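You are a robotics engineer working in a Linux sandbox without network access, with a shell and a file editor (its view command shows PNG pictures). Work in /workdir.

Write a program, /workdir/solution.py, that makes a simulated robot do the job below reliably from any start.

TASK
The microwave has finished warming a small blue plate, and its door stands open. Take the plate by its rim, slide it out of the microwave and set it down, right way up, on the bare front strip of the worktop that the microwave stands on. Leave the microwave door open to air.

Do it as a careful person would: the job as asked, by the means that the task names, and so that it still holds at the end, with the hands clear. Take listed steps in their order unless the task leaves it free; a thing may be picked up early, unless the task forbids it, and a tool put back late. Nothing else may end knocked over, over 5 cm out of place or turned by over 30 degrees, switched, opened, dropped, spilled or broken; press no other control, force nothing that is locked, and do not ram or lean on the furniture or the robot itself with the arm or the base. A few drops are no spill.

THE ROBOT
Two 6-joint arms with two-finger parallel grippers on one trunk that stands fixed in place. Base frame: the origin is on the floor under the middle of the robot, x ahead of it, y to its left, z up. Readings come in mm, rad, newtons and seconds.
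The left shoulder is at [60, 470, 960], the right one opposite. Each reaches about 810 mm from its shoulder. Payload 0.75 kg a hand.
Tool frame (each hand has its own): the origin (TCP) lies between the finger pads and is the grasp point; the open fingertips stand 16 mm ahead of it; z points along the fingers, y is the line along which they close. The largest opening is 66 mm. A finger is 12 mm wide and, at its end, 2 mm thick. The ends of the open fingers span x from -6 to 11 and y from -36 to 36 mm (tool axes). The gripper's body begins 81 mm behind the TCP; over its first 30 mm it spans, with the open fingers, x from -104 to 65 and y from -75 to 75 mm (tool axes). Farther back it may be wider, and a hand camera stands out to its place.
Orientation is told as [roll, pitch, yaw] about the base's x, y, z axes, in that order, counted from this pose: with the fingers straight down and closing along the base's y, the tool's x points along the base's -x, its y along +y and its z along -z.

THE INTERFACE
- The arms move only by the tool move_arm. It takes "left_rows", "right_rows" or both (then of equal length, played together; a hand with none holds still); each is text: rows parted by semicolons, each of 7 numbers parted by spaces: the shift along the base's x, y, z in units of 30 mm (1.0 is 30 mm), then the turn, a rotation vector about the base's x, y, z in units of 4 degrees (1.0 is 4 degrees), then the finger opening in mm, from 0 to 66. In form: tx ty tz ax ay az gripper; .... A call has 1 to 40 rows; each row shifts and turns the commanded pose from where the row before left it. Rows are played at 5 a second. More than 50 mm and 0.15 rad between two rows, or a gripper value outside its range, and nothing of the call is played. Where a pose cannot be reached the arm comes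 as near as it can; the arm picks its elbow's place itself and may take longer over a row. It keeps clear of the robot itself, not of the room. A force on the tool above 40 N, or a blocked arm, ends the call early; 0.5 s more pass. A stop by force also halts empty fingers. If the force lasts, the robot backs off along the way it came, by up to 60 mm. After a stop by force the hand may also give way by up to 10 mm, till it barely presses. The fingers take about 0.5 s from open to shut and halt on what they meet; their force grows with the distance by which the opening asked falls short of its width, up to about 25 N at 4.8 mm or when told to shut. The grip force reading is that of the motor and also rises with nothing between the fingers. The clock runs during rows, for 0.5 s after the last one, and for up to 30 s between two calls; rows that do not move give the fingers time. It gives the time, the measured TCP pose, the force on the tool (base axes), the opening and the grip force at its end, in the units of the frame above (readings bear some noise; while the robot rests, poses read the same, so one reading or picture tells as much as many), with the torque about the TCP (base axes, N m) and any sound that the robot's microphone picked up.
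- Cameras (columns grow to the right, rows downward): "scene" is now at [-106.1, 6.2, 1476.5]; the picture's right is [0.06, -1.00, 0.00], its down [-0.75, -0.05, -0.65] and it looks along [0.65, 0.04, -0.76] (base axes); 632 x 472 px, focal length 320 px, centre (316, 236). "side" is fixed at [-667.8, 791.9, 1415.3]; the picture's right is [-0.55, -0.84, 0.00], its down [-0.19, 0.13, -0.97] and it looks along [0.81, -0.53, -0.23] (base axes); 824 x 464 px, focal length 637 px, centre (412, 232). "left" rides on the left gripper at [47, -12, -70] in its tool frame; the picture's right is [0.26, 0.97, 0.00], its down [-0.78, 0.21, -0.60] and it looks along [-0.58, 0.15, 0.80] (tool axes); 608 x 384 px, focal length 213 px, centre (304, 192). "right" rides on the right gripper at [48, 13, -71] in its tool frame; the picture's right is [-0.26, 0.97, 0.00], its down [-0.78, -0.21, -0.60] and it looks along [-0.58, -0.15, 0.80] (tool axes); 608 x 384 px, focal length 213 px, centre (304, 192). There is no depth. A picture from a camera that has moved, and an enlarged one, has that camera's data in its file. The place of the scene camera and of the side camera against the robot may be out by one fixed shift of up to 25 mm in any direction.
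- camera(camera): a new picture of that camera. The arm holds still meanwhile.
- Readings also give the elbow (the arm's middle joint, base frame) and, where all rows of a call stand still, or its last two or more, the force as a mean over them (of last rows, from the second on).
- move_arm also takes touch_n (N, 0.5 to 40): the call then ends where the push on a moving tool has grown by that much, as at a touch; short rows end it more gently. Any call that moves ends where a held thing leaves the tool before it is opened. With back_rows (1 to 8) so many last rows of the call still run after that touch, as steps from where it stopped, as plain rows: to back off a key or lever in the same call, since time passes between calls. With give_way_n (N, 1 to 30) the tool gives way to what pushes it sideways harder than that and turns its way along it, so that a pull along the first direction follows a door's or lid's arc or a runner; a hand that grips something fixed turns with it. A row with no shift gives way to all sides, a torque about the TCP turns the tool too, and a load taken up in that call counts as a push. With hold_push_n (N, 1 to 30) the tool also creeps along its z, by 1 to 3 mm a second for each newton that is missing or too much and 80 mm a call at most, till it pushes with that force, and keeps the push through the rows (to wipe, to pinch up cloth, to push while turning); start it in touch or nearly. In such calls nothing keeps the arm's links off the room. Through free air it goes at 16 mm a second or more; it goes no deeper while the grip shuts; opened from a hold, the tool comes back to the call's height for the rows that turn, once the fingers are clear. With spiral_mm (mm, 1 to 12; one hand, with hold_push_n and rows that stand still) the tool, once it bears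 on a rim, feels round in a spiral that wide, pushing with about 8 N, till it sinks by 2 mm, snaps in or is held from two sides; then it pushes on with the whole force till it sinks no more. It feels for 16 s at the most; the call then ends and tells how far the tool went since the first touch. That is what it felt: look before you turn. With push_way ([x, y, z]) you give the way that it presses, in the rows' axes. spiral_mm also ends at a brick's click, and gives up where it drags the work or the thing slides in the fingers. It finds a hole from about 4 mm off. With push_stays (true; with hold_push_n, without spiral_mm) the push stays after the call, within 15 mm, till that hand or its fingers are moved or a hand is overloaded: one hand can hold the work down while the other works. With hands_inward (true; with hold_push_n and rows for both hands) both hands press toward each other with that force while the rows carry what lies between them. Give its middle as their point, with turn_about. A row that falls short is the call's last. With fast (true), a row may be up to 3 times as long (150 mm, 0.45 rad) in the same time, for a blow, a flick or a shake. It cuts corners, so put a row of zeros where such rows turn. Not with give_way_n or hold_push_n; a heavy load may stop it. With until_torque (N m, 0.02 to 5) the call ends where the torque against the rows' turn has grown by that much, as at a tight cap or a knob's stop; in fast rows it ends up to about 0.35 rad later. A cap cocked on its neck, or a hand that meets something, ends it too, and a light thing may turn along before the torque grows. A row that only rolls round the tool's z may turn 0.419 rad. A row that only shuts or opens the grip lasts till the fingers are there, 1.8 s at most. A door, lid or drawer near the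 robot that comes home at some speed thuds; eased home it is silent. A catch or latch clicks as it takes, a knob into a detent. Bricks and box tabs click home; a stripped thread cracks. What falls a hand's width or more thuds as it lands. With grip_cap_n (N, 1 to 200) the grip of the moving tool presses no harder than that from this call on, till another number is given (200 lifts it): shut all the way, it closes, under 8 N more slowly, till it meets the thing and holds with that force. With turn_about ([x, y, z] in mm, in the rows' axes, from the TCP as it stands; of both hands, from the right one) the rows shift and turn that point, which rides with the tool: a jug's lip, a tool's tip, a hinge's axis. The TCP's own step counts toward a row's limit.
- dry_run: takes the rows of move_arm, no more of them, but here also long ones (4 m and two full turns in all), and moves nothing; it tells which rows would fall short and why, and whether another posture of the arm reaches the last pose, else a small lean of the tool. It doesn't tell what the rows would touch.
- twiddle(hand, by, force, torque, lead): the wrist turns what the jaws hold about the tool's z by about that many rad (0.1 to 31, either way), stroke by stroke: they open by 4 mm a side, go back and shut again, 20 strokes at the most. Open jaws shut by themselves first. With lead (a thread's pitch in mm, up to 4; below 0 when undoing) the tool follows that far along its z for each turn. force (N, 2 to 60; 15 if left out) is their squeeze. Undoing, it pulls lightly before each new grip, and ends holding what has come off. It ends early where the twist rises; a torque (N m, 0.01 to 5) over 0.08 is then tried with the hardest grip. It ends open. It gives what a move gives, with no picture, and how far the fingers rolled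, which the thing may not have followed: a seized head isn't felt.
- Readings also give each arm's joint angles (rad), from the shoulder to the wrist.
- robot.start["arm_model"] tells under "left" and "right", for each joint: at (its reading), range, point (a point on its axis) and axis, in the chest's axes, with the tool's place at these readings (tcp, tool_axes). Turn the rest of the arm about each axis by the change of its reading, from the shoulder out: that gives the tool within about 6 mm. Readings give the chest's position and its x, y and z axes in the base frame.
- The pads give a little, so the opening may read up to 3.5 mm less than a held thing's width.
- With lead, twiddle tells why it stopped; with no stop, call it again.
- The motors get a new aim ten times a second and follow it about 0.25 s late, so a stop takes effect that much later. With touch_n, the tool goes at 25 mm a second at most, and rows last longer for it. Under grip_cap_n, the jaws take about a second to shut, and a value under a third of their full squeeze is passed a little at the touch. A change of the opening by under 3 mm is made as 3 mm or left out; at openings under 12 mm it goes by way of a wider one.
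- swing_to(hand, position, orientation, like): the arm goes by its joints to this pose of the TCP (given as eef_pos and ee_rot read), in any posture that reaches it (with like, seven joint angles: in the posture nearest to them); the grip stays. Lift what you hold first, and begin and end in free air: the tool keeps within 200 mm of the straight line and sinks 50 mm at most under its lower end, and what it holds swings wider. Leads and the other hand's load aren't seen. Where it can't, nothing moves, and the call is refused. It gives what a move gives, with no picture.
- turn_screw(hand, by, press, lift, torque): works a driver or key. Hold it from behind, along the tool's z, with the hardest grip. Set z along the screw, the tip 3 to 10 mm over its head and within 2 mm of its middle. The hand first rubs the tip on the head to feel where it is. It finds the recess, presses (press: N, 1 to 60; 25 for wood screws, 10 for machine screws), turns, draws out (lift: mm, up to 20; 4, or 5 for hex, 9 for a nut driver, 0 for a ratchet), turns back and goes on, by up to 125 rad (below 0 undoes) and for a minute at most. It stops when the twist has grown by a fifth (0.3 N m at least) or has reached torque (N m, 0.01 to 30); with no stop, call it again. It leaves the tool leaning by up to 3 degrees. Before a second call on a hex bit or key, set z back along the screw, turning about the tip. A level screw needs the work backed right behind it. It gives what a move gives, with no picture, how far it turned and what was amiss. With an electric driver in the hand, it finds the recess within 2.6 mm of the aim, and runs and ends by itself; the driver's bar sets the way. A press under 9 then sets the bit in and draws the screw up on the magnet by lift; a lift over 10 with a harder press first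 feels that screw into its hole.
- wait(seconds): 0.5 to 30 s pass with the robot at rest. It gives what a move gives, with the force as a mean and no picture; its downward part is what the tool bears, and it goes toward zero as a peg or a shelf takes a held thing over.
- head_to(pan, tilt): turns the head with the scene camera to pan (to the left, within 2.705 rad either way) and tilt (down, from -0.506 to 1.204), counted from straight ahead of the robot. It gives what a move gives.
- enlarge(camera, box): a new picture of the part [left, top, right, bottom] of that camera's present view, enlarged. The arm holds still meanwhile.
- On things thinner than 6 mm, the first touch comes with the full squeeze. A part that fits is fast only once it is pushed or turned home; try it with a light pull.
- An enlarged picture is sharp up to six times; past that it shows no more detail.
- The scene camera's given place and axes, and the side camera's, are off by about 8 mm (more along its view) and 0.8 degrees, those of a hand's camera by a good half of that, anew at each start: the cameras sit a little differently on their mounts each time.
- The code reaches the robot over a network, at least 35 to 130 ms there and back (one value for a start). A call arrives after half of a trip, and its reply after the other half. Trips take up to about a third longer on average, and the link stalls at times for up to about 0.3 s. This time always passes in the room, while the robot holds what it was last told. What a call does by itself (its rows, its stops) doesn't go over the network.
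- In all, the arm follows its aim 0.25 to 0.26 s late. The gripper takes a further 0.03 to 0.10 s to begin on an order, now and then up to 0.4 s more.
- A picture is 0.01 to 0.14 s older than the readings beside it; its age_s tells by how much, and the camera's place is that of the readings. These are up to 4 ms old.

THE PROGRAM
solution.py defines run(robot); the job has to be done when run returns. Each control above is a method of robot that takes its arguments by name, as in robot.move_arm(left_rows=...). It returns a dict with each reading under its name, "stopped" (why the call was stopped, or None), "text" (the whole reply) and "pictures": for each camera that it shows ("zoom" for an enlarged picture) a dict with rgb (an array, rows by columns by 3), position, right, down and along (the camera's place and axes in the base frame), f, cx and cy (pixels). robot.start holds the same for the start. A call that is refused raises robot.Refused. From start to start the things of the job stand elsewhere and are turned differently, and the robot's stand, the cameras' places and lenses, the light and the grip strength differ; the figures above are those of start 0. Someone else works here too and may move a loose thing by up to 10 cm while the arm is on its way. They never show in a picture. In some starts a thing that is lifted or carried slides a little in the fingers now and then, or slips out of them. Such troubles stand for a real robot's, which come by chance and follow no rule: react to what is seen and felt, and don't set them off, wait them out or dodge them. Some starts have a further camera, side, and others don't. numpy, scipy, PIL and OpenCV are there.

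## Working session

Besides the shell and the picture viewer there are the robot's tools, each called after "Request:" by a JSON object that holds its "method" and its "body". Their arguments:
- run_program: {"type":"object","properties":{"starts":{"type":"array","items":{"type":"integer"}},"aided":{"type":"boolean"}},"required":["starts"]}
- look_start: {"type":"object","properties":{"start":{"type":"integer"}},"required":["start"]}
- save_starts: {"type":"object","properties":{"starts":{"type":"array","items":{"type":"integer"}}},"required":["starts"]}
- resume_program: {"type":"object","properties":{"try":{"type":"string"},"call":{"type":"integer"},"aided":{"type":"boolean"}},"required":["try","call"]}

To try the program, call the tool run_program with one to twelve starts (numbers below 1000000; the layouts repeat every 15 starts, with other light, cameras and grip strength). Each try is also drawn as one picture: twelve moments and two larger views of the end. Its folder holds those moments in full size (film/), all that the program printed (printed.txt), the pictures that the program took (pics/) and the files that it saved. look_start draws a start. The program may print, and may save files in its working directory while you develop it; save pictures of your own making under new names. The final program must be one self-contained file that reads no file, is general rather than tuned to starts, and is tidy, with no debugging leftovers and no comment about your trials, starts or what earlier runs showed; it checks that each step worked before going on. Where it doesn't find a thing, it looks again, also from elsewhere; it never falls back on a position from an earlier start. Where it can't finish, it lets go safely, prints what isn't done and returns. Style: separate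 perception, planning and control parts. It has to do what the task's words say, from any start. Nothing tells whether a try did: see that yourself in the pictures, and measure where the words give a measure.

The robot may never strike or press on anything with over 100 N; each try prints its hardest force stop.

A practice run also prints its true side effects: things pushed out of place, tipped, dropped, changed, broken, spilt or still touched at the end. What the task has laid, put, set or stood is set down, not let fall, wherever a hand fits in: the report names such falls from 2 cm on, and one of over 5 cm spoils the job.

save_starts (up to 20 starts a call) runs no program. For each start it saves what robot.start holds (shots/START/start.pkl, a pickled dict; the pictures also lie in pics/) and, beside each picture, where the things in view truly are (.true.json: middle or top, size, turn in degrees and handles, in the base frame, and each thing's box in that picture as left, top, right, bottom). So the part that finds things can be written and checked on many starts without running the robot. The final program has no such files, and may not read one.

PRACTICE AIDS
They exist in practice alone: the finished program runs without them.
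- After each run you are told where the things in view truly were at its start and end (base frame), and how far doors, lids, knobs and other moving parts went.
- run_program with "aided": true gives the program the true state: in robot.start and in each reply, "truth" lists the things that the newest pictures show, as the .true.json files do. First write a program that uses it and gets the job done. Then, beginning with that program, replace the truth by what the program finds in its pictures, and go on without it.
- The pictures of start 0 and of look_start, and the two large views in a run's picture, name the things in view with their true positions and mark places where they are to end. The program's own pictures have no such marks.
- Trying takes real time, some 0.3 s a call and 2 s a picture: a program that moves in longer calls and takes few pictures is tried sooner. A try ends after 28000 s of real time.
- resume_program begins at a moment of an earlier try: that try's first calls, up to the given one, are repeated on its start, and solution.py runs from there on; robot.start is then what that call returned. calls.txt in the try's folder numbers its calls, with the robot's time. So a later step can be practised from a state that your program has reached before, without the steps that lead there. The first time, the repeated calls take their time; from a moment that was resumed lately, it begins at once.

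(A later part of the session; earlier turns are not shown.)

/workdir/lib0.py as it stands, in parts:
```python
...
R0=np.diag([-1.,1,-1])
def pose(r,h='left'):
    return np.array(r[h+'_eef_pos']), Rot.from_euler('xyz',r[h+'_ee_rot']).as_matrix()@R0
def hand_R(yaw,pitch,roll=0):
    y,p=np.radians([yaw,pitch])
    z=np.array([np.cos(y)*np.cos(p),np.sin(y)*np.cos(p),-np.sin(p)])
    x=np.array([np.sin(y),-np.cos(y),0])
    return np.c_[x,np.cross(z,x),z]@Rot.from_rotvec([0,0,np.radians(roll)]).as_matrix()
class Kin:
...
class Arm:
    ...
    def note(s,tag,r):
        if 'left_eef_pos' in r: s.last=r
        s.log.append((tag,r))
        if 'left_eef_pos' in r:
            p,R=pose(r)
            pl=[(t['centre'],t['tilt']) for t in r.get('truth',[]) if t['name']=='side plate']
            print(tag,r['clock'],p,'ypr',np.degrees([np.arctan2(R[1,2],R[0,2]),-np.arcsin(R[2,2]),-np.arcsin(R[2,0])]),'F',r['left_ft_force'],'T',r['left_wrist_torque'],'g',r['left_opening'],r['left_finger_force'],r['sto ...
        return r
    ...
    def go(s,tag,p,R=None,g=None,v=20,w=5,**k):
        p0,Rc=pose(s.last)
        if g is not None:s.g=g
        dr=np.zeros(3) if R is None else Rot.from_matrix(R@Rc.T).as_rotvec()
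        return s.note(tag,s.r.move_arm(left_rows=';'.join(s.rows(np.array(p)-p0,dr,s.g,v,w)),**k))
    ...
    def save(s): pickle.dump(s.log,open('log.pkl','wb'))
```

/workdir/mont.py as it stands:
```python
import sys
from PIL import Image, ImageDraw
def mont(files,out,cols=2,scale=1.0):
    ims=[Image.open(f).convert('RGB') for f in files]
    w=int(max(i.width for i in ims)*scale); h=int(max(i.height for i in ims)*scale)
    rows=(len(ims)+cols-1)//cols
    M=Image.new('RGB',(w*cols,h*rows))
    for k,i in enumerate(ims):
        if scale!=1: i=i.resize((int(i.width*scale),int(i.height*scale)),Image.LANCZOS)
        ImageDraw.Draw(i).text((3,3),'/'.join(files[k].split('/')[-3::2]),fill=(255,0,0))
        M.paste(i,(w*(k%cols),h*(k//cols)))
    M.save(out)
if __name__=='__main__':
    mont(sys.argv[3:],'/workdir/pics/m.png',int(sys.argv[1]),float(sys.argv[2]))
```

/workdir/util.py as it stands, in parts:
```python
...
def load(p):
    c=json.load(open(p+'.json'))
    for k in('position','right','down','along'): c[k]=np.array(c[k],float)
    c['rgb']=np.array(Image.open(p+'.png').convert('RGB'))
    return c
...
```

View /workdir/pics/m.png

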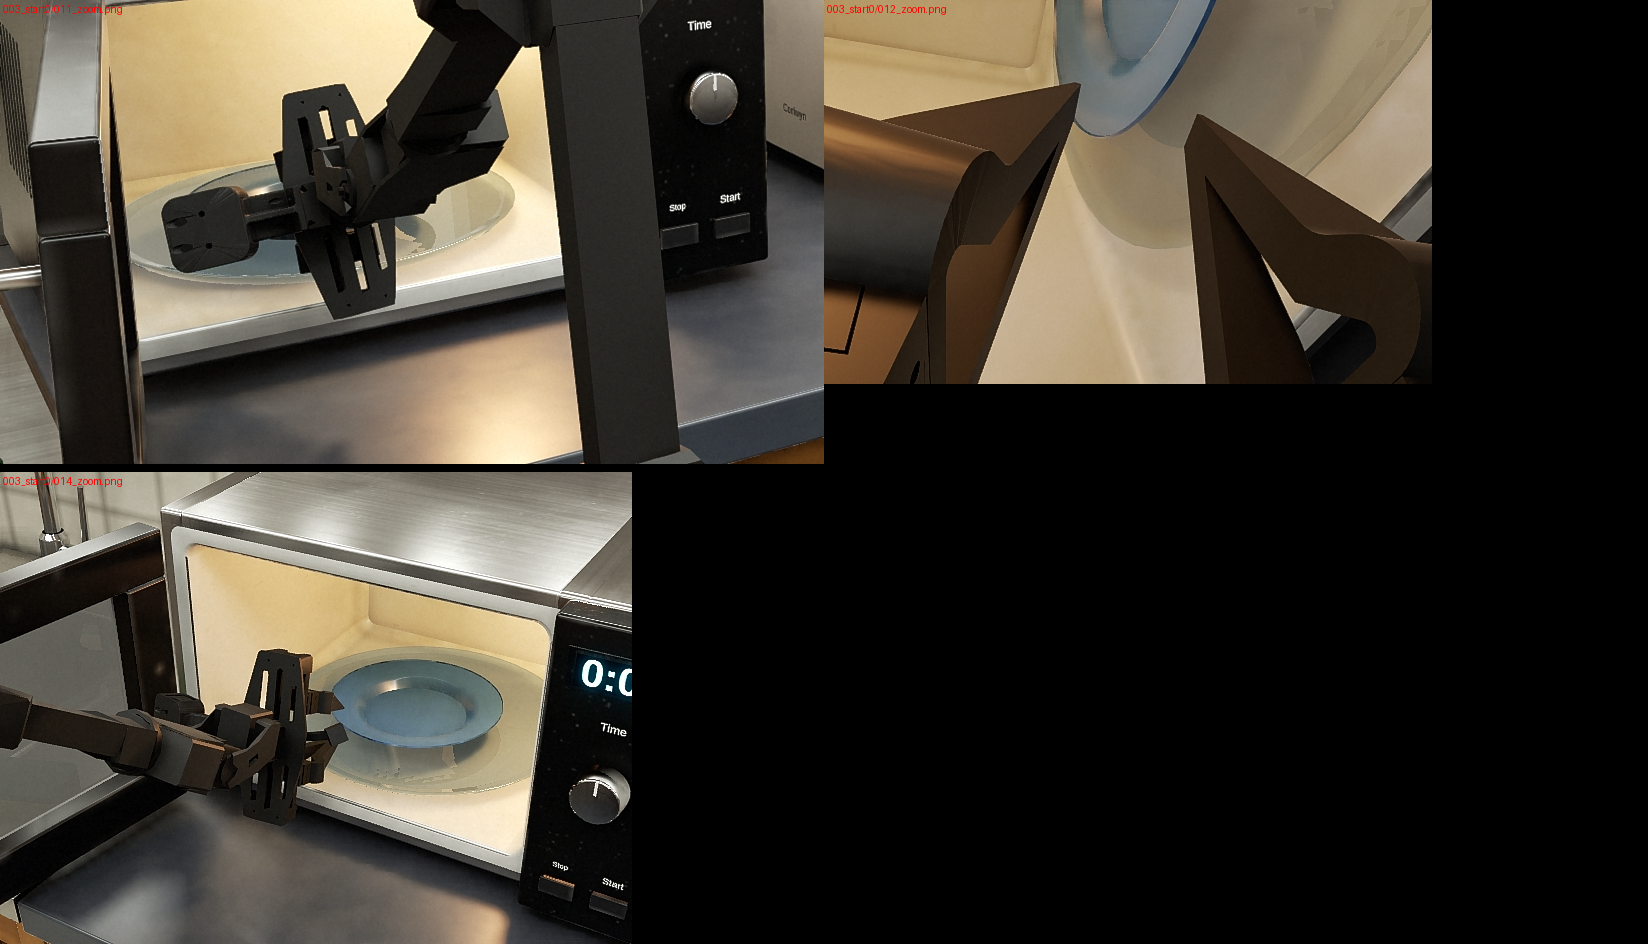

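```bash
cd /workdir && cat > e1.py <<'E'
def run(robot):
    a=Arm(robot);K=Kin(robot.start)
    def plate(r): return np.array([t for t in r['truth'] if t['name']=='side plate'][0]['centre'])
    c=plate(robot.start)
    e=[t for t in robot.start['truth'] if t['name']=='left worktop'][0]['top']
    ex=e[0]-130; my=e[1]+988
    try:
        p,R=pose(a.last)
        Ru=Rot.from_rotvec([0,-0.4,0]).as_matrix()@R0
        a.go('up',[p[0],p[1],1260],Ru,v=30)
        a.go('up',[280,500,1260],Ru,v=30)
        a.note('h',robot.head_to(pan=0.5,tilt=0.65))
        a.note('c',robot.camera(camera='scene'))
        a.note('z',robot.enlarge(camera='scene',box=[166,124,466,348]))
        a.go('roll',[330,my-30,1260],hand_R(0,45),v=30,w=8)
        a.go('down',[ex+60,my-20,1100],hand_R(0,25),v=30,w=8)
        c=plate(a.note('c',robot.camera(camera='left')))
        a.go('pre',[c[0]-200,c[1],1040],hand_R(0,20))
        c=plate(a.note('c',robot.camera(camera='left')))
        a.go('pre2',[c[0]-140,c[1],1020],hand_R(0,20))
        c=plate(a.note('c',robot.camera(camera='left')))
        a.go('pre2',[c[0]-125,c[1],1000],hand_R(0,20))
        c=plate(a.note('c',robot.camera(camera='left')))
        a.go('pre2',[c[0]-120,c[1],990],hand_R(0,20),g=26)
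        c=plate(a.note('c',robot.camera(camera='left')))
        a.note('z',robot.enlarge(camera='left',box=[152,0,456,192]))
        a.note('z',robot.enlarge(camera='scene',box=[166,124,466,348]))
    finally: a.save()
E
cat lib0.py e1.py > solution.py
```

```text
(no output)
```

Request:
{"method": "run_program", "body": {"starts": [0,7,8,12], "aided": true}}

```text
start 0: the program ran to its end; ended at 16 s after 18 calls; force stops 0; side effects: none; picture: runs/004_start0/film.png
truly, at the start (base frame, mm): side plate middle [718.0, 475.0, 964.0], turned 171.0 degrees; left worktop top [480.0, -550.0, 900.0], turned -90.0 degrees; microwave door middle [348.0, 652.0, 1051.0], turned to 100.0 degrees (shut 0.0, open 100.0); soda maker head middle [449.0, -290.0, 1220.0], slid to 1.8 (shut 0.0, open 78.0); soda bottle middle [440.0, -290.0, 1010.0], turned -90.0 degrees; slice of bread middle [459.0, -85.0, 921.0]; soda maker middle [490.0, -290.0, 1085.0], turned -90.0 degrees; bread board middle [460.0, -85.0, 907.0], turned -90.0 degrees; soda maker gas button middle [552.0, -290.0, 1273.0], slid to -0.0 (shut 0.0, open 3.0); milk jug middle [470.0, -420.0, 950.0], turned -90.0 degrees; sponge middle [450.0, 750.0, 916.0]; toaster browning dial middle [622.0, -120.0, 938.0], turned to 100.0 degrees (shut 0.0, open 250.0); toaster cancel button middle [625.0, -60.0, 938.0], slid to -0.0 (shut 0.0, open 2.0); microwave time dial middle [523.0, 202.0, 1057.0], turned to 0.0 degrees (shut 0.0, open 330.0); toaster lever middle [731.0, -90.0, 1026.0], slid to -0.0 (shut 0.0, open 76.0)
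truly, at the end (base frame, mm): side plate middle [718.0, 475.0, 964.0], turned 171.0 degrees; left worktop top [480.0, -550.0, 900.0], turned -90.0 degrees; soda maker head middle [449.0, -290.0, 1220.0], slid to 1.8 (shut 0.0, open 78.0); soda bottle middle [440.0, -290.0, 1010.0], turned -90.0 degrees; microwave door middle [348.0, 652.0, 1051.0], turned to 100.0 degrees (shut 0.0, open 100.0); microwave time dial middle [523.0, 202.0, 1057.0], turned to 0.0 degrees (shut 0.0, open 330.0); microwave stop button middle [532.0, 224.0, 949.0], slid to -0.0 (shut 0.0, open 2.0); microwave turntable middle [728.0, 438.0, 948.0], turned to 0.0 degrees (shut 0.0, open 90.0); slice of bread middle [459.0, -85.0, 921.0]; soda maker middle [490.0, -290.0, 1085.0], turned -90.0 degrees; bread board middle [460.0, -85.0, 907.0], turned -90.0 degrees; microwave start button middle [532.0, 180.0, 949.0], slid to -0.0 (shut 0.0, open 2.0); soda maker gas button middle [552.0, -290.0, 1273.0], slid to -0.0 (shut 0.0, open 3.0); sponge middle [450.0, 750.0, 916.0]; china cupboard drawer middle [560.0, 317.0, 761.0], slid to 0.0 (shut 0.0, open 414.0); milk jug middle [470.0, -420.0, 950.0], turned -90.0 degrees
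truly, parts that move: microwave door turns from 0 (shut) to 100 (open) degrees: 100 at the start, 100 to 100 on the way, 100 at the end; soda maker head slides from 0 (shut) to 78 (open) mm: 1.8 at the start, 1.8 to 1.8 on the way, 1.8 at the end; soda maker gas button slides from 0 (shut) to 3 (open) mm: -0 at the start, -0 to -0 on the way, -0 at the end; toaster browning dial turns from 0 (shut) to 250 (open) degrees: 100 at the start, 100 to 100 on the way, 100 at the end; toaster cancel button slides from 0 (shut) to 2 (open) mm: -0 at the start, -0 to -0 on the way, -0 at the end; microwave time dial turns from 0 (shut) to 330 (open) degrees: 0 at the start, 0 to 0 on the way, 0 at the end; toaster lever slides from 0 (shut) to 76 (open) mm: -0 at the start, -0 to -0 on the way, -0 at the end; microwave stop button slides from 0 (shut) to 2 (open) mm: -0 at the start, -0 to -0 on the way, -0 at the end
up 1.6 [ 274.3  648.6 1256.6] ypr [-1.44 67.87 22.12] F [8.6, 9.2, 16.0] T [-0.18, 0.31, -0.01] g 65.9 0.2 None [([718.0, 475.0, 964.0], 0)] []
up 3.3 [ 278.8  497.8 1262.8] ypr [ 0.96 66.62 23.38] F [7.2, 1.4, 15.4] T [-0.09, 0.35, -0.08] g 65.9 0.1 None [([718.0, 475.0, 964.0], 0)] []
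h 4.7 [ 279.2  496.2 1262.5] ypr [ 1.95 66.71 23.26] F [5.8, 3.3, 6.0] T [-0.04, -0.04, -0.1] g 65.9 0.1 None [([718.0, 475.0, 964.0], 0)] []
roll 8.0 [ 325.3  405.5 1264. ] ypr [ 1.45 45.48  0.63] F [0.4, 0.1, 9.2] T [0.06, 0.32, 0.03] g 65.9 0.0 None [([718.0, 475.0, 964.0], 0)] []
down 10.1 [ 408.7  418.5 1102.4] ypr [ 0.23 25.03 -0.4 ] F [-1.4, -2.3, 6.4] T [0.04, 0.17, 0.17] g 65.9 0.0 None [([718.0, 475.0, 964.0], 0)] []
pre 11.7 [ 460.6  447.  1064.5] ypr [ 0.14 23.59  0.29] F [-12.7, -0.4, -0.8] T [0.09, 0.08, 0.31] g 65.9 0.1 None [([718.0, 475.0, 964.0], 0)] []
pre2 12.7 [ 469.   449.8 1063.5] ypr [ 0.19 23.59  0.4 ] F [-12.7, -0.9, -2.0] T [0.12, 0.02, 0.34] g 65.9 0.0 None [([718.0, 475.0, 964.0], 0)] []
pre2 13.7 [ 476.8  451.  1062. ] ypr [-0.33 23.88  0.4 ] F [-13.1, -1.0, -1.8] T [0.14, 0.03, 0.28] g 65.9 0.0 None [([718.0, 475.0, 964.0], 0)] []
pre2 15.2 [ 484.1  453.  1059.1] ypr [-0.29 24.4   0.23] F [-12.7, -1.1, 0.2] T [0.19, 0.02, 0.28] g 26.1 0.0 None [([718.0, 475.0, 964.0], 0)] []

start 7: the program ran to its end; ended at 16 s after 18 calls; force stops 0; side effects: none; picture: runs/004_start7/film.png
truly, at the start (base frame, mm): side plate middle [668.0, 499.0, 964.0], turned -90.0 degrees; left worktop top [430.0, -500.0, 900.0], turned -90.0 degrees; microwave door middle [298.0, 702.0, 1051.0], turned to 100.0 degrees (shut 0.0, open 100.0); soda maker head middle [399.0, -228.0, 1221.0], slid to 0.5 (shut 0.0, open 78.0); soda bottle middle [390.0, -228.0, 1010.0], turned -90.0 degrees; soda maker middle [440.0, -228.0, 1085.0], turned -90.0 degrees; slice of bread middle [409.0, -23.0, 921.0]; bread board middle [410.0, -23.0, 907.0], turned -90.0 degrees; soda maker gas button middle [502.0, -228.0, 1273.0], slid to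 -0.0 (shut 0.0, open 3.0); milk jug middle [420.0, -370.0, 950.0], turned -90.0 degrees; sponge middle [400.0, 800.0, 916.0]; toaster browning dial middle [572.0, -58.0, 938.0], turned to 100.0 degrees (shut 0.0, open 250.0); toaster cancel button middle [575.0, 2.0, 938.0], slid to -0.0 (shut 0.0, open 2.0); microwave time dial middle [473.0, 251.0, 1057.0], turned to 0.0 degrees (shut 0.0, open 330.0); toaster lever middle [681.0, -28.0, 1026.0], slid to -0.0 (shut 0.0, open 76.0); microwave start button middle [482.0, 229.0, 949.0], slid to -0.0 (shut 0.0, open 2.0)
truly, at the end (base frame, mm): side plate middle [668.0, 499.0, 964.0], turned -90.0 degrees; left worktop top [430.0, -500.0, 900.0], turned -90.0 degrees; microwave turntable middle [679.0, 487.0, 948.0], turned to 0.0 degrees (shut 0.0, open 90.0); soda maker head middle [399.0, -228.0, 1221.0], slid to 0.5 (shut 0.0, open 78.0); soda bottle middle [390.0, -228.0, 1010.0], turned -90.0 degrees; microwave stop button middle [482.0, 273.0, 949.0], slid to -0.0 (shut 0.0, open 2.0); soda maker middle [440.0, -228.0, 1085.0], turned -90.0 degrees; microwave time dial middle [473.0, 251.0, 1057.0], turned to 0.0 degrees (shut 0.0, open 330.0); slice of bread middle [409.0, -23.0, 921.0]; china cupboard drawer middle [510.0, 367.0, 761.0], slid to 0.0 (shut 0.0, open 414.0); bread board middle [410.0, -23.0, 907.0], turned -90.0 degrees; microwave start button middle [482.0, 229.0, 949.0], slid to -0.0 (shut 0.0, open 2.0); soda maker gas button middle [502.0, -228.0, 1273.0], slid to -0.0 (shut 0.0, open 3.0); microwave door middle [298.0, 702.0, 1051.0], turned to 100.0 degrees (shut 0.0, open 100.0); milk jug middle [420.0, -370.0, 950.0], turned -90.0 degrees; sponge middle [400.0, 800.0, 916.0]
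truly, parts that move: microwave door turns from 0 (shut) to 100 (open) degrees: 100 at the start, 100 to 100 on the way, 100 at the end; soda maker head slides from 0 (shut) to 78 (open) mm: 0.5 at the start, 0.5 to 0.5 on the way, 0.5 at the end; soda maker gas button slides from 0 (shut) to 3 (open) mm: -0 at the start, -0 to -0 on the way, -0 at the end; toaster browning dial turns from 0 (shut) to 250 (open) degrees: 100 at the start, 100 to 100 on the way, 100 at the end; toaster cancel button slides from 0 (shut) to 2 (open) mm: -0 at the start, -0 to -0 on the way, -0 at the end; microwave time dial turns from 0 (shut) to 330 (open) degrees: 0 at the start, 0 to 0 on the way, 0 at the end; toaster lever slides from 0 (shut) to 76 (open) mm: -0 at the start, -0 to -0 on the way, -0 at the end; microwave start button slides from 0 (shut) to 2 (open) mm: -0 at the start, -0 to -0 on the way, -0 at the end
up 1.6 [ 262.5  658.5 1253.5] ypr [-3.12 68.35 21.6 ] F [4.2, 1.7, -5.6] T [-0.19, 0.32, 0.0] g 66.0 0.1 None [([668.0, 499.0, 964.0], 0)] []
up 3.3 [ 281.4  497.2 1267.3] ypr [ 3.07 66.23 23.72] F [7.5, 2.0, 14.9] T [-0.1, 0.31, -0.1] g 66.0 0.0 None [([668.0, 499.0, 964.0], 0)] []
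h 4.6 [ 281.7  496.8 1267.1] ypr [ 3.38 66.22 23.72] F [7.6, 4.2, 14.7] T [-0.12, 0.35, -0.18] g 66.0 0.2 None [([668.0, 499.0, 964.0], 0)] []
roll 7.7 [ 328.7  455.4 1258.1] ypr [ 1.54 46.39  0.8 ] F [7.8, 1.7, 8.7] T [-0.06, 0.16, -0.03] g 66.0 0.0 None [([668.0, 499.0, 964.0], 0)] []
down 9.5 [ 357.9  468.2 1100.5] ypr [-0.12 25.48 -0.4 ] F [10.4, -1.8, 5.8] T [0.08, 0.2, 0.02] g 66.0 0.1 None [([668.0, 499.0, 964.0], 0)] []
pre 11.8 [ 460.9  498.8 1039. ] ypr [ 0.15 19.3   0.23] F [-11.4, -1.7, 0.6] T [0.08, 0.25, 0.08] g 66.0 0.1 None [([668.0, 499.0, 964.0], 0)] []
pre2 13.2 [ 526.4  501.2 1019.7] ypr [ 0.18 20.21 -0.  ] F [-11.1, -0.4, 2.3] T [0.08, 0.34, 0.08] g 66.0 0.0 None [([668.0, 499.0, 964.0], 0)] []
pre2 14.2 [ 544.9  498.2 1000.1] ypr [ 0.07 20.21 -0.  ] F [-11.4, 0.2, 3.1] T [0.05, 0.34, 0.05] g 66.0 0.1 None [([668.0, 499.0, 964.0], 0)] []
pre2 15.5 [549.8 497.5 992.3] ypr [-0.18 19.53  0.11] F [-6.8, -0.6, 5.8] T [0.08, 0.36, 0.0] g 26.0 0.0 None [([668.0, 499.0, 964.0], 0)] []

start 8: the program ran to its end; ended at 19 s after 18 calls; force stops 0; side effects: none; picture: runs/004_start8/film.png
truly, at the start (base frame, mm): side plate middle [769.0, 502.0, 964.0], turned -82.0 degrees; left worktop top [530.0, -500.0, 900.0], turned -90.0 degrees; soda maker head middle [527.0, -140.0, 1221.0], slid to 0.5 (shut 0.0, open 78.0); soda bottle middle [518.0, -140.0, 1010.0], turned -90.0 degrees; microwave time dial middle [573.0, 251.0, 1057.0], turned to 0.0 degrees (shut 0.0, open 330.0); slice of bread middle [537.0, 65.0, 921.0]; bread board middle [538.0, 65.0, 907.0], turned -90.0 degrees; soda maker middle [568.0, -140.0, 1085.0], turned -90.0 degrees; microwave start button middle [582.0, 229.0, 949.0], slid to -0.0 (shut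 0.0, open 2.0); microwave stop button middle [582.0, 273.0, 949.0], slid to -0.0 (shut 0.0, open 2.0); milk jug middle [520.0, -370.0, 950.0], turned -90.0 degrees; soda maker gas button middle [630.0, -140.0, 1273.0], slid to -0.0 (shut 0.0, open 3.0)
truly, at the end (base frame, mm): side plate middle [769.0, 502.0, 964.0], turned -82.0 degrees; left worktop top [530.0, -500.0, 900.0], turned -90.0 degrees; microwave turntable middle [779.0, 487.0, 948.0], turned to -0.0 degrees (shut 0.0, open 90.0); microwave stop button middle [582.0, 273.0, 949.0], slid to -0.0 (shut 0.0, open 2.0); microwave time dial middle [573.0, 251.0, 1057.0], turned to 0.0 degrees (shut 0.0, open 330.0); china cupboard drawer middle [610.0, 367.0, 761.0], slid to 0.0 (shut 0.0, open 414.0); microwave start button middle [582.0, 229.0, 949.0], slid to -0.0 (shut 0.0, open 2.0); soda maker head middle [527.0, -140.0, 1221.0], slid to 0.5 (shut 0.0, open 78.0); soda bottle middle [518.0, -140.0, 1010.0], turned -90.0 degrees; microwave door middle [398.0, 701.0, 1051.0], turned to 100.0 degrees (shut 0.0, open 100.0); sponge middle [500.0, 800.0, 916.0]; soda maker middle [568.0, -140.0, 1085.0], turned -90.0 degrees; milk jug middle [520.0, -370.0, 950.0], turned -90.0 degrees; slice of bread middle [537.0, 65.0, 921.0]; soda maker gas button middle [630.0, -140.0, 1273.0], slid to -0.0 (shut 0.0, open 3.0); toaster cancel button middle [703.0, 90.0, 938.0], slid to -0.0 (shut 0.0, open 2.0)
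truly, parts that move: soda maker head slides from 0 (shut) to 78 (open) mm: 0.5 at the start, 0.5 to 0.5 on the way, 0.5 at the end; microwave time dial turns from 0 (shut) to 330 (open) degrees: 0 at the start, 0 to 0 on the way, 0 at the end; microwave start button slides from 0 (shut) to 2 (open) mm: -0 at the start, -0 to -0 on the way, -0 at the end; microwave stop button slides from 0 (shut) to 2 (open) mm: -0 at the start, -0 to -0 on the way, -0 at the end; soda maker gas button slides from 0 (shut) to 3 (open) mm: -0 at the start, -0 to -0 on the way, -0 at the end; microwave door turns from 0 (shut) to 100 (open) degrees: 100 at the start, 100 to 100 on the way, 100 at the end; microwave turntable turns from 0 (shut) to 90 (open) degrees: -0 at the start, -0 to -0 on the way, -0 at the end; china cupboard drawer slides from 0 (shut) to 414 (open) mm: 0 at the start, 0 to 0 on the way, 0 at the end
up 1.6 [ 266.8  115.  1236.9] ypr [-1.69 71.48 18.51] F [-7.0, 19.0, -19.8] T [-0.26, -0.1, -0.13] g 66.1 0.0 None [([769.0, 502.0, 964.0], 0)] []
up 5.0 [ 280.5  502.2 1257.5] ypr [-1.51 67.76 22.23] F [0.2, -1.7, -2.9] T [0.01, 0.25, 0.06] g 66.1 0.1 None [([769.0, 502.0, 964.0], 0)] []
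h 6.5 [ 280.8  502.9 1257.6] ypr [-1.34 67.7  22.29] F [0.4, -2.0, -3.2] T [0.05, 0.28, 0.05] g 66.1 0.0 None [([769.0, 502.0, 964.0], 0)] []
roll 9.8 [ 331.9  457.3 1261. ] ypr [ 1.43 46.16  1.09] F [7.4, 1.3, 13.5] T [-0.05, 0.33, -0.03] g 66.1 0.0 None [([769.0, 502.0, 964.0], 0)] []
down 11.8 [ 457.1  465.  1106.4] ypr [-0.11 24.57 -0.4 ] F [1.1, -0.3, 7.5] T [-0.1, 0.24, 0.04] g 66.1 0.1 None [([769.0, 502.0, 964.0], 0)] []
pre 13.4 [ 495.5  478.9 1071.5] ypr [ 0.77 23.82  0.29] F [-13.4, -1.1, -2.1] T [0.0, 0.31, -0.19] g 66.1 0.1 None [([769.0, 502.0, 964.0], 0)] []
pre2 16.0 [ 629.3  502.6 1017.9] ypr [-0.36 20.1  -0.4 ] F [-14.9, -0.7, 1.8] T [0.12, 0.32, 0.13] g 66.1 0.1 None [([769.0, 502.0, 964.0], 0)] []
pre2 17.3 [644.9 505.2 999. ] ypr [ 0.01 20.1  -0.  ] F [-15.7, 0.6, 2.4] T [0.07, 0.32, 0.07] g 66.1 0.0 None [([769.0, 502.0, 964.0], 0)] []
pre2 18.5 [648.6 502.4 990.6] ypr [ 0.01 19.7  -0.  ] F [-16.3, -2.1, 1.9] T [-0.03, 0.34, 0.12] g 26.0 0.1 None [([769.0, 502.0, 964.0], 0)] []

start 12: the program ran to its end; ended at 13 s after 18 calls; force stops 0; side effects: none; picture: runs/004_start12/film.png
truly, at the start (base frame, mm): side plate middle [724.0, 331.0, 964.0], turned 109.0 degrees; left worktop top [480.0, -650.0, 900.0], turned -90.0 degrees; microwave door middle [348.0, 552.0, 1051.0], turned to 100.0 degrees (shut 0.0, open 100.0); soda maker head middle [449.0, -366.0, 1221.0], slid to 0.5 (shut 0.0, open 78.0); soda bottle middle [440.0, -366.0, 1010.0], turned -90.0 degrees; soda maker middle [490.0, -366.0, 1085.0], turned -90.0 degrees; soda maker gas button middle [552.0, -366.0, 1273.0], slid to -0.0 (shut 0.0, open 3.0); slice of bread middle [459.0, -161.0, 921.0]; bread board middle [460.0, -161.0, 907.0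], turned -90.0 degrees; sponge middle [450.0, 650.0, 916.0]; milk jug middle [470.0, -520.0, 950.0], turned -90.0 degrees; toaster browning dial middle [622.0, -196.0, 938.0], turned to 100.0 degrees (shut 0.0, open 250.0); toaster cancel button middle [625.0, -136.0, 938.0], slid to -0.0 (shut 0.0, open 2.0); microwave time dial middle [523.0, 101.0, 1057.0], turned to 0.0 degrees (shut 0.0, open 330.0)
truly, at the end (base frame, mm): side plate middle [724.0, 331.0, 964.0], turned 109.0 degrees; soda maker head middle [449.0, -366.0, 1221.0], slid to 0.5 (shut 0.0, open 78.0); soda bottle middle [440.0, -366.0, 1010.0], turned -90.0 degrees; microwave door middle [348.0, 552.0, 1051.0], turned to 100.0 degrees (shut 0.0, open 100.0); microwave time dial middle [523.0, 101.0, 1057.0], turned to 0.0 degrees (shut 0.0, open 330.0); microwave stop button middle [532.0, 124.0, 949.0], slid to -0.0 (shut 0.0, open 2.0); soda maker middle [490.0, -366.0, 1085.0], turned -90.0 degrees; soda maker gas button middle [552.0, -366.0, 1273.0], slid to -0.0 (shut 0.0, open 3.0); microwave start button middle [532.0, 79.0, 949.0], slid to -0.0 (shut 0.0, open 2.0); slice of bread middle [459.0, -161.0, 921.0]; microwave turntable middle [728.0, 337.0, 948.0], turned to 0.0 degrees (shut 0.0, open 90.0); bread board middle [460.0, -161.0, 907.0], turned -90.0 degrees; milk jug middle [470.0, -520.0, 950.0], turned -90.0 degrees; china cupboard drawer middle [560.0, 217.0, 761.0], slid to 0.0 (shut 0.0, open 414.0); sponge middle [450.0, 650.0, 916.0]; toaster browning dial middle [622.0, -196.0, 938.0], turned to 100.0 degrees (shut 0.0, open 250.0)
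truly, parts that move: microwave door turns from 0 (shut) to 100 (open) degrees: 100 at the start, 100 to 100 on the way, 100 at the end; soda maker head slides from 0 (shut) to 78 (open) mm: 0.5 at the start, 0.5 to 0.5 on the way, 0.5 at the end; soda maker gas button slides from 0 (shut) to 3 (open) mm: -0 at the start, -0 to -0 on the way, -0 at the end; toaster browning dial turns from 0 (shut) to 250 (open) degrees: 100 at the start, 100 to 100 on the way, 100 at the end; toaster cancel button slides from 0 (shut) to 2 (open) mm: -0 at the start, -0 to -0 on the way, -0 at the end; microwave time dial turns from 0 (shut) to 330 (open) degrees: 0 at the start, 0 to 0 on the way, 0 at the end; microwave stop button slides from 0 (shut) to 2 (open) mm: -0 at the start, -0 to -0 on the way, -0 at the end; microwave start button slides from 0 (shut) to 2 (open) mm: -0 at the start, -0 to -0 on the way, -0 at the end
up 1.6 [ 303.7  468.2 1253. ] ypr [-0.11 68.69 21.31] F [0.9, -0.6, -6.5] T [0.01, 0.37, 0.02] g 66.1 0.1 None [([724.0, 331.0, 964.0], 0)] []
up 2.6 [ 280.7  500.9 1266.6] ypr [-0.4  65.42 24.58] F [7.7, -0.1, 11.7] T [0.09, -0.35, 0.14] g 66.1 0.0 None [([724.0, 331.0, 964.0], 0)] []
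h 4.0 [ 280.5  501.4 1266.4] ypr [-0.29 65.42 24.58] F [8.2, 0.2, 11.4] T [0.13, -0.32, 0.12] g 66.1 0.0 None [([724.0, 331.0, 964.0], 0)] []
roll 7.2 [ 323.8  307.6 1259.2] ypr [ 1.02 45.87  1.09] F [-2.7, 8.1, -12.2] T [-0.27, -0.15, -0.24] g 66.1 0.1 None [([724.0, 331.0, 964.0], 0)] []
down 9.2 [ 408.4  317.  1105.8] ypr [-0.09 24.68 -1.09] F [-0.9, -2.7, 6.4] T [0.01, 0.13, 0.28] g 66.1 0.0 None [([724.0, 331.0, 964.0], 0)] []
pre 10.2 [ 425.2  320.9 1092.9] ypr [ 0.11 24.68 -0.4 ] F [-6.8, 2.2, 0.0] T [0.06, 0.1, 0.37] g 66.1 0.0 None [([724.0, 331.0, 964.0], 0)] []
pre2 11.1 [ 433.7  323.  1087.4] ypr [ 0.07 25.2  -0.11] F [-10.9, 5.0, -3.4] T [0.06, 0.11, 0.37] g 66.1 0.0 None [([724.0, 331.0, 964.0], 0)] []
pre2 12.0 [ 441.6  323.  1084.1] ypr [-0.02 25.2   0.17] F [-9.1, 5.1, -2.4] T [0.07, 0.08, 0.38] g 66.1 0.1 None [([724.0, 331.0, 964.0], 0)] []
pre2 12.9 [ 450.5  324.9 1081.1] ypr [-0.22 25.48  0.11] F [-11.0, 5.3, -2.2] T [0.02, 0.09, 0.39] g 25.9 0.1 None [([724.0, 331.0, 964.0], 0)] []
```

```bash
cd /workdir && python3 -c "
import pickle
for s in (0,12,8):
  L=pickle.load(open(f'runs/004_start{s}/log.pkl','rb'))
  for t,r in L:
    if 'clock' in r: print(t,r['left_joint angles'],[l for l in r['text'].split('\n') if not l.startswith(('left_','right_','chest','head','clock'))])
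"; python3 mont.py 4 0.75 runs/004_start7/pics/0{09,11,13,15,16,17}*.png runs/004_start8/pics/0{09,11,13,15,16,17}*.png 2>&1 | tail -1; ls runs/004_start7/pics/*.png
```

```text
up [-0.913, -0.244, 0.0, 1.187, 0.33, 1.944, -0.744] ["left joints allow a turn about the tool's z of: [2.269, -3.665]"]
up [-0.188, -0.485, 0.0, 1.356, 0.07, 1.868, -0.162] ["left joints allow a turn about the tool's z of: [2.793, -3.142]"]
h [-0.166, -0.485, 0.0, 1.358, 0.054, 1.868, -0.15] []
roll [0.496, -0.565, 0.0, 1.569, -0.358, 1.442, 1.991] ["left joints allow a turn about the tool's z of: [5.061, -1.047]"]
down [0.302, -0.597, 0.0, 2.353, -0.815, 0.384, 2.487] ["left joints allow a turn about the tool's z of: [5.585, -0.524]"]
pre [0.106, -0.386, 0.0, 2.353, -1.384, 0.099, 2.991] ['left hand out of reach, approached as far as the arm can: row 4 (row 4: joint 6 at its end (1 is at the shoulder); short by 11.0 mm and 0.017 rad)', "left joints allow a turn about the tool's z of: [6.283, -0.175]"]
pre2 [0.091, -0.356, 0.0, 2.334, -1.478, 0.086, 3.077] ['left hand out of reach, approached as far as the arm can: row 1 (row 1: joint 6 at its end (1 is at the shoulder); short by 11.0 mm and 0.017 rad)', "left joints allow a turn about the tool's z of: [6.283, -0.175]"]
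pre2 [0.075, -0.326, 0.0, 2.311, -1.487, 0.063, 3.079] ['left hand out of reach, approached as far as the arm can: row 1 (row 1: joint 6 at its end (1 is at the shoulder); short by 10.0 mm and 0.017 rad)', "left joints allow a turn about the tool's z of: [6.283, -0.175]"]
pre2 [0.066, -0.297, 0.0, 2.29, -1.487, 0.056, 3.079] ['left hand out of reach, approached as far as the arm can: row 1 (row 1: joint 6 at its end (1 is at the shoulder); short by 10.0 mm and 0.017 rad)', "left joints allow a turn about the tool's z of: [6.283, -0.175]"]
up [0.009, -0.419, 0.0, 1.344, -0.003, 1.848, 0.007] ["left joints allow a turn about the tool's z of: [2.967, -2.967]"]
up [-0.225, -0.483, 0.0, 1.346, 0.099, 1.859, -0.173] ["left joints allow a turn about the tool's z of: [2.793, -3.142]"]
h [-0.23, -0.483, 0.0, 1.347, 0.101, 1.859, -0.175] []
roll [0.923, -0.384, 0.0, 1.461, -0.597, 1.55, 2.335] ["left joints allow a turn about the tool's z of: [5.411, -0.698]"]
down [0.74, -0.414, 0.0, 2.217, -1.18, 0.721, 3.023] ["left joints allow a turn about the tool's z of: [6.109, 0.0]"]
pre [0.682, -0.363, 0.0, 2.222, -1.234, 0.654, 3.061] ['left hand out of reach, approached as far as the arm can: row 2 (row 2: joint 6 at its end (1 is at the shoulder); short by 20.0 mm and 0.017 rad)', "left joints allow a turn about the tool's z of: [6.109, 0.0]"]
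pre2 [0.651, -0.339, 0.0, 2.215, -1.237, 0.62, 3.054] ['left hand out of reach, approached as far as the arm can: row 1 (row 1: joint 6 at its end (1 is at the shoulder); short by 10.0 mm and 0.017 rad)', "left joints allow a turn about the tool's z of: [6.109, 0.0]"]
pre2 [0.632, -0.314, 0.0, 2.204, -1.255, 0.595, 3.061] ['left hand out of reach, approached as far as the arm can: row 1 (row 1: joint 6 at its end (1 is at the shoulder); short by 10.0 mm and 0.017 rad)', "left joints allow a turn about the tool's z of: [6.109, 0.0]"]
pre2 [0.602, -0.29, 0.0, 2.192, -1.26, 0.564, 3.061] ['left hand out of reach, approached as far as the arm can: row 1 (row 1: joint 6 at its end (1 is at the shoulder); short by 10.0 mm and 0.017 rad)', "left joints allow a turn about the tool's z of: [6.109, 0.0]"]
up [1.185, 0.382, 0.0, 0.41, -0.361, 2.183, 0.951] ['left hand out of reach, approached as far as the arm can: row 5 (row 5: joint 5 at its end (1 is at the shoulder); short by 28.0 mm and 0.087 rad)', "left joints allow a turn about the tool's z of: [4.014, -2.094]"]
up [-0.232, -0.475, 0.0, 1.368, 0.101, 1.873, -0.187] ["left joints allow a turn about the tool's z of: [2.793, -3.142]"]
h [-0.237, -0.475, 0.0, 1.368, 0.103, 1.871, -0.187] []
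roll [0.12, -0.59, 0.0, 1.587, -0.101, 1.386, 1.667] ["left joints allow a turn about the tool's z of: [4.712, -1.396]"]
down [0.021, -0.45, 0.0, 2.244, -0.082, 0.208, 1.665] ["left joints allow a turn about the tool's z of: [4.712, -1.396]"]
pre [-0.028, -0.279, 0.0, 2.234, 0.419, 0.035, 1.14] ["left hand out of reach, approached as far as the arm can: row 3 (row 3: the arm can't take that pose from this posture; short by 6.0 mm and 0.0 rad)", "left joints allow a turn about the tool's z of: [4.014, -2.967]"]
pre2 [-0.089, 0.225, 0.0, 1.88, -0.468, -0.202, 2.004] ["left joints allow a turn about the tool's z of: [1.92, -4.189]"]
pre2 [-0.089, 0.3, 0.0, 1.838, -0.377, -0.232, 1.908] ["left joints allow a turn about the tool's z of: [4.887, -1.222]"]
pre2 [-0.08, 0.326, 0.0, 1.834, -0.304, -0.255, 1.838] ["left joints allow a turn about the tool's z of: [4.887, -1.222]"]
FileNotFoundError: [Errno 2] No such file or directory: 'runs/004_start7/pics/009*.png'
runs/004_start7/pics/000_left.png
runs/004_start7/pics/000_right.png
runs/004_start7/pics/000_scene.png
runs/004_start7/pics/000_side.png
runs/004_start7/pics/004_scene.png
runs/004_start7/pics/005_zoom.png
runs/004_start7/pics/008_left.png
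runs/004_start7/pics/011_left.png
runs/004_start7/pics/013_left.png
runs/004_start7/pics/015_left.png
runs/004_start7/pics/017_left.png
runs/004_start7/pics/018_zoom.png
runs/004_start7/pics/019_zoom.png
```

```bash
cd /workdir && python3 mont.py 3 1 runs/004_start7/pics/0{08,11,13,15,17,18}*.png runs/004_start{7,8,12}/pics/005*.png
```

```text
(no output)
```

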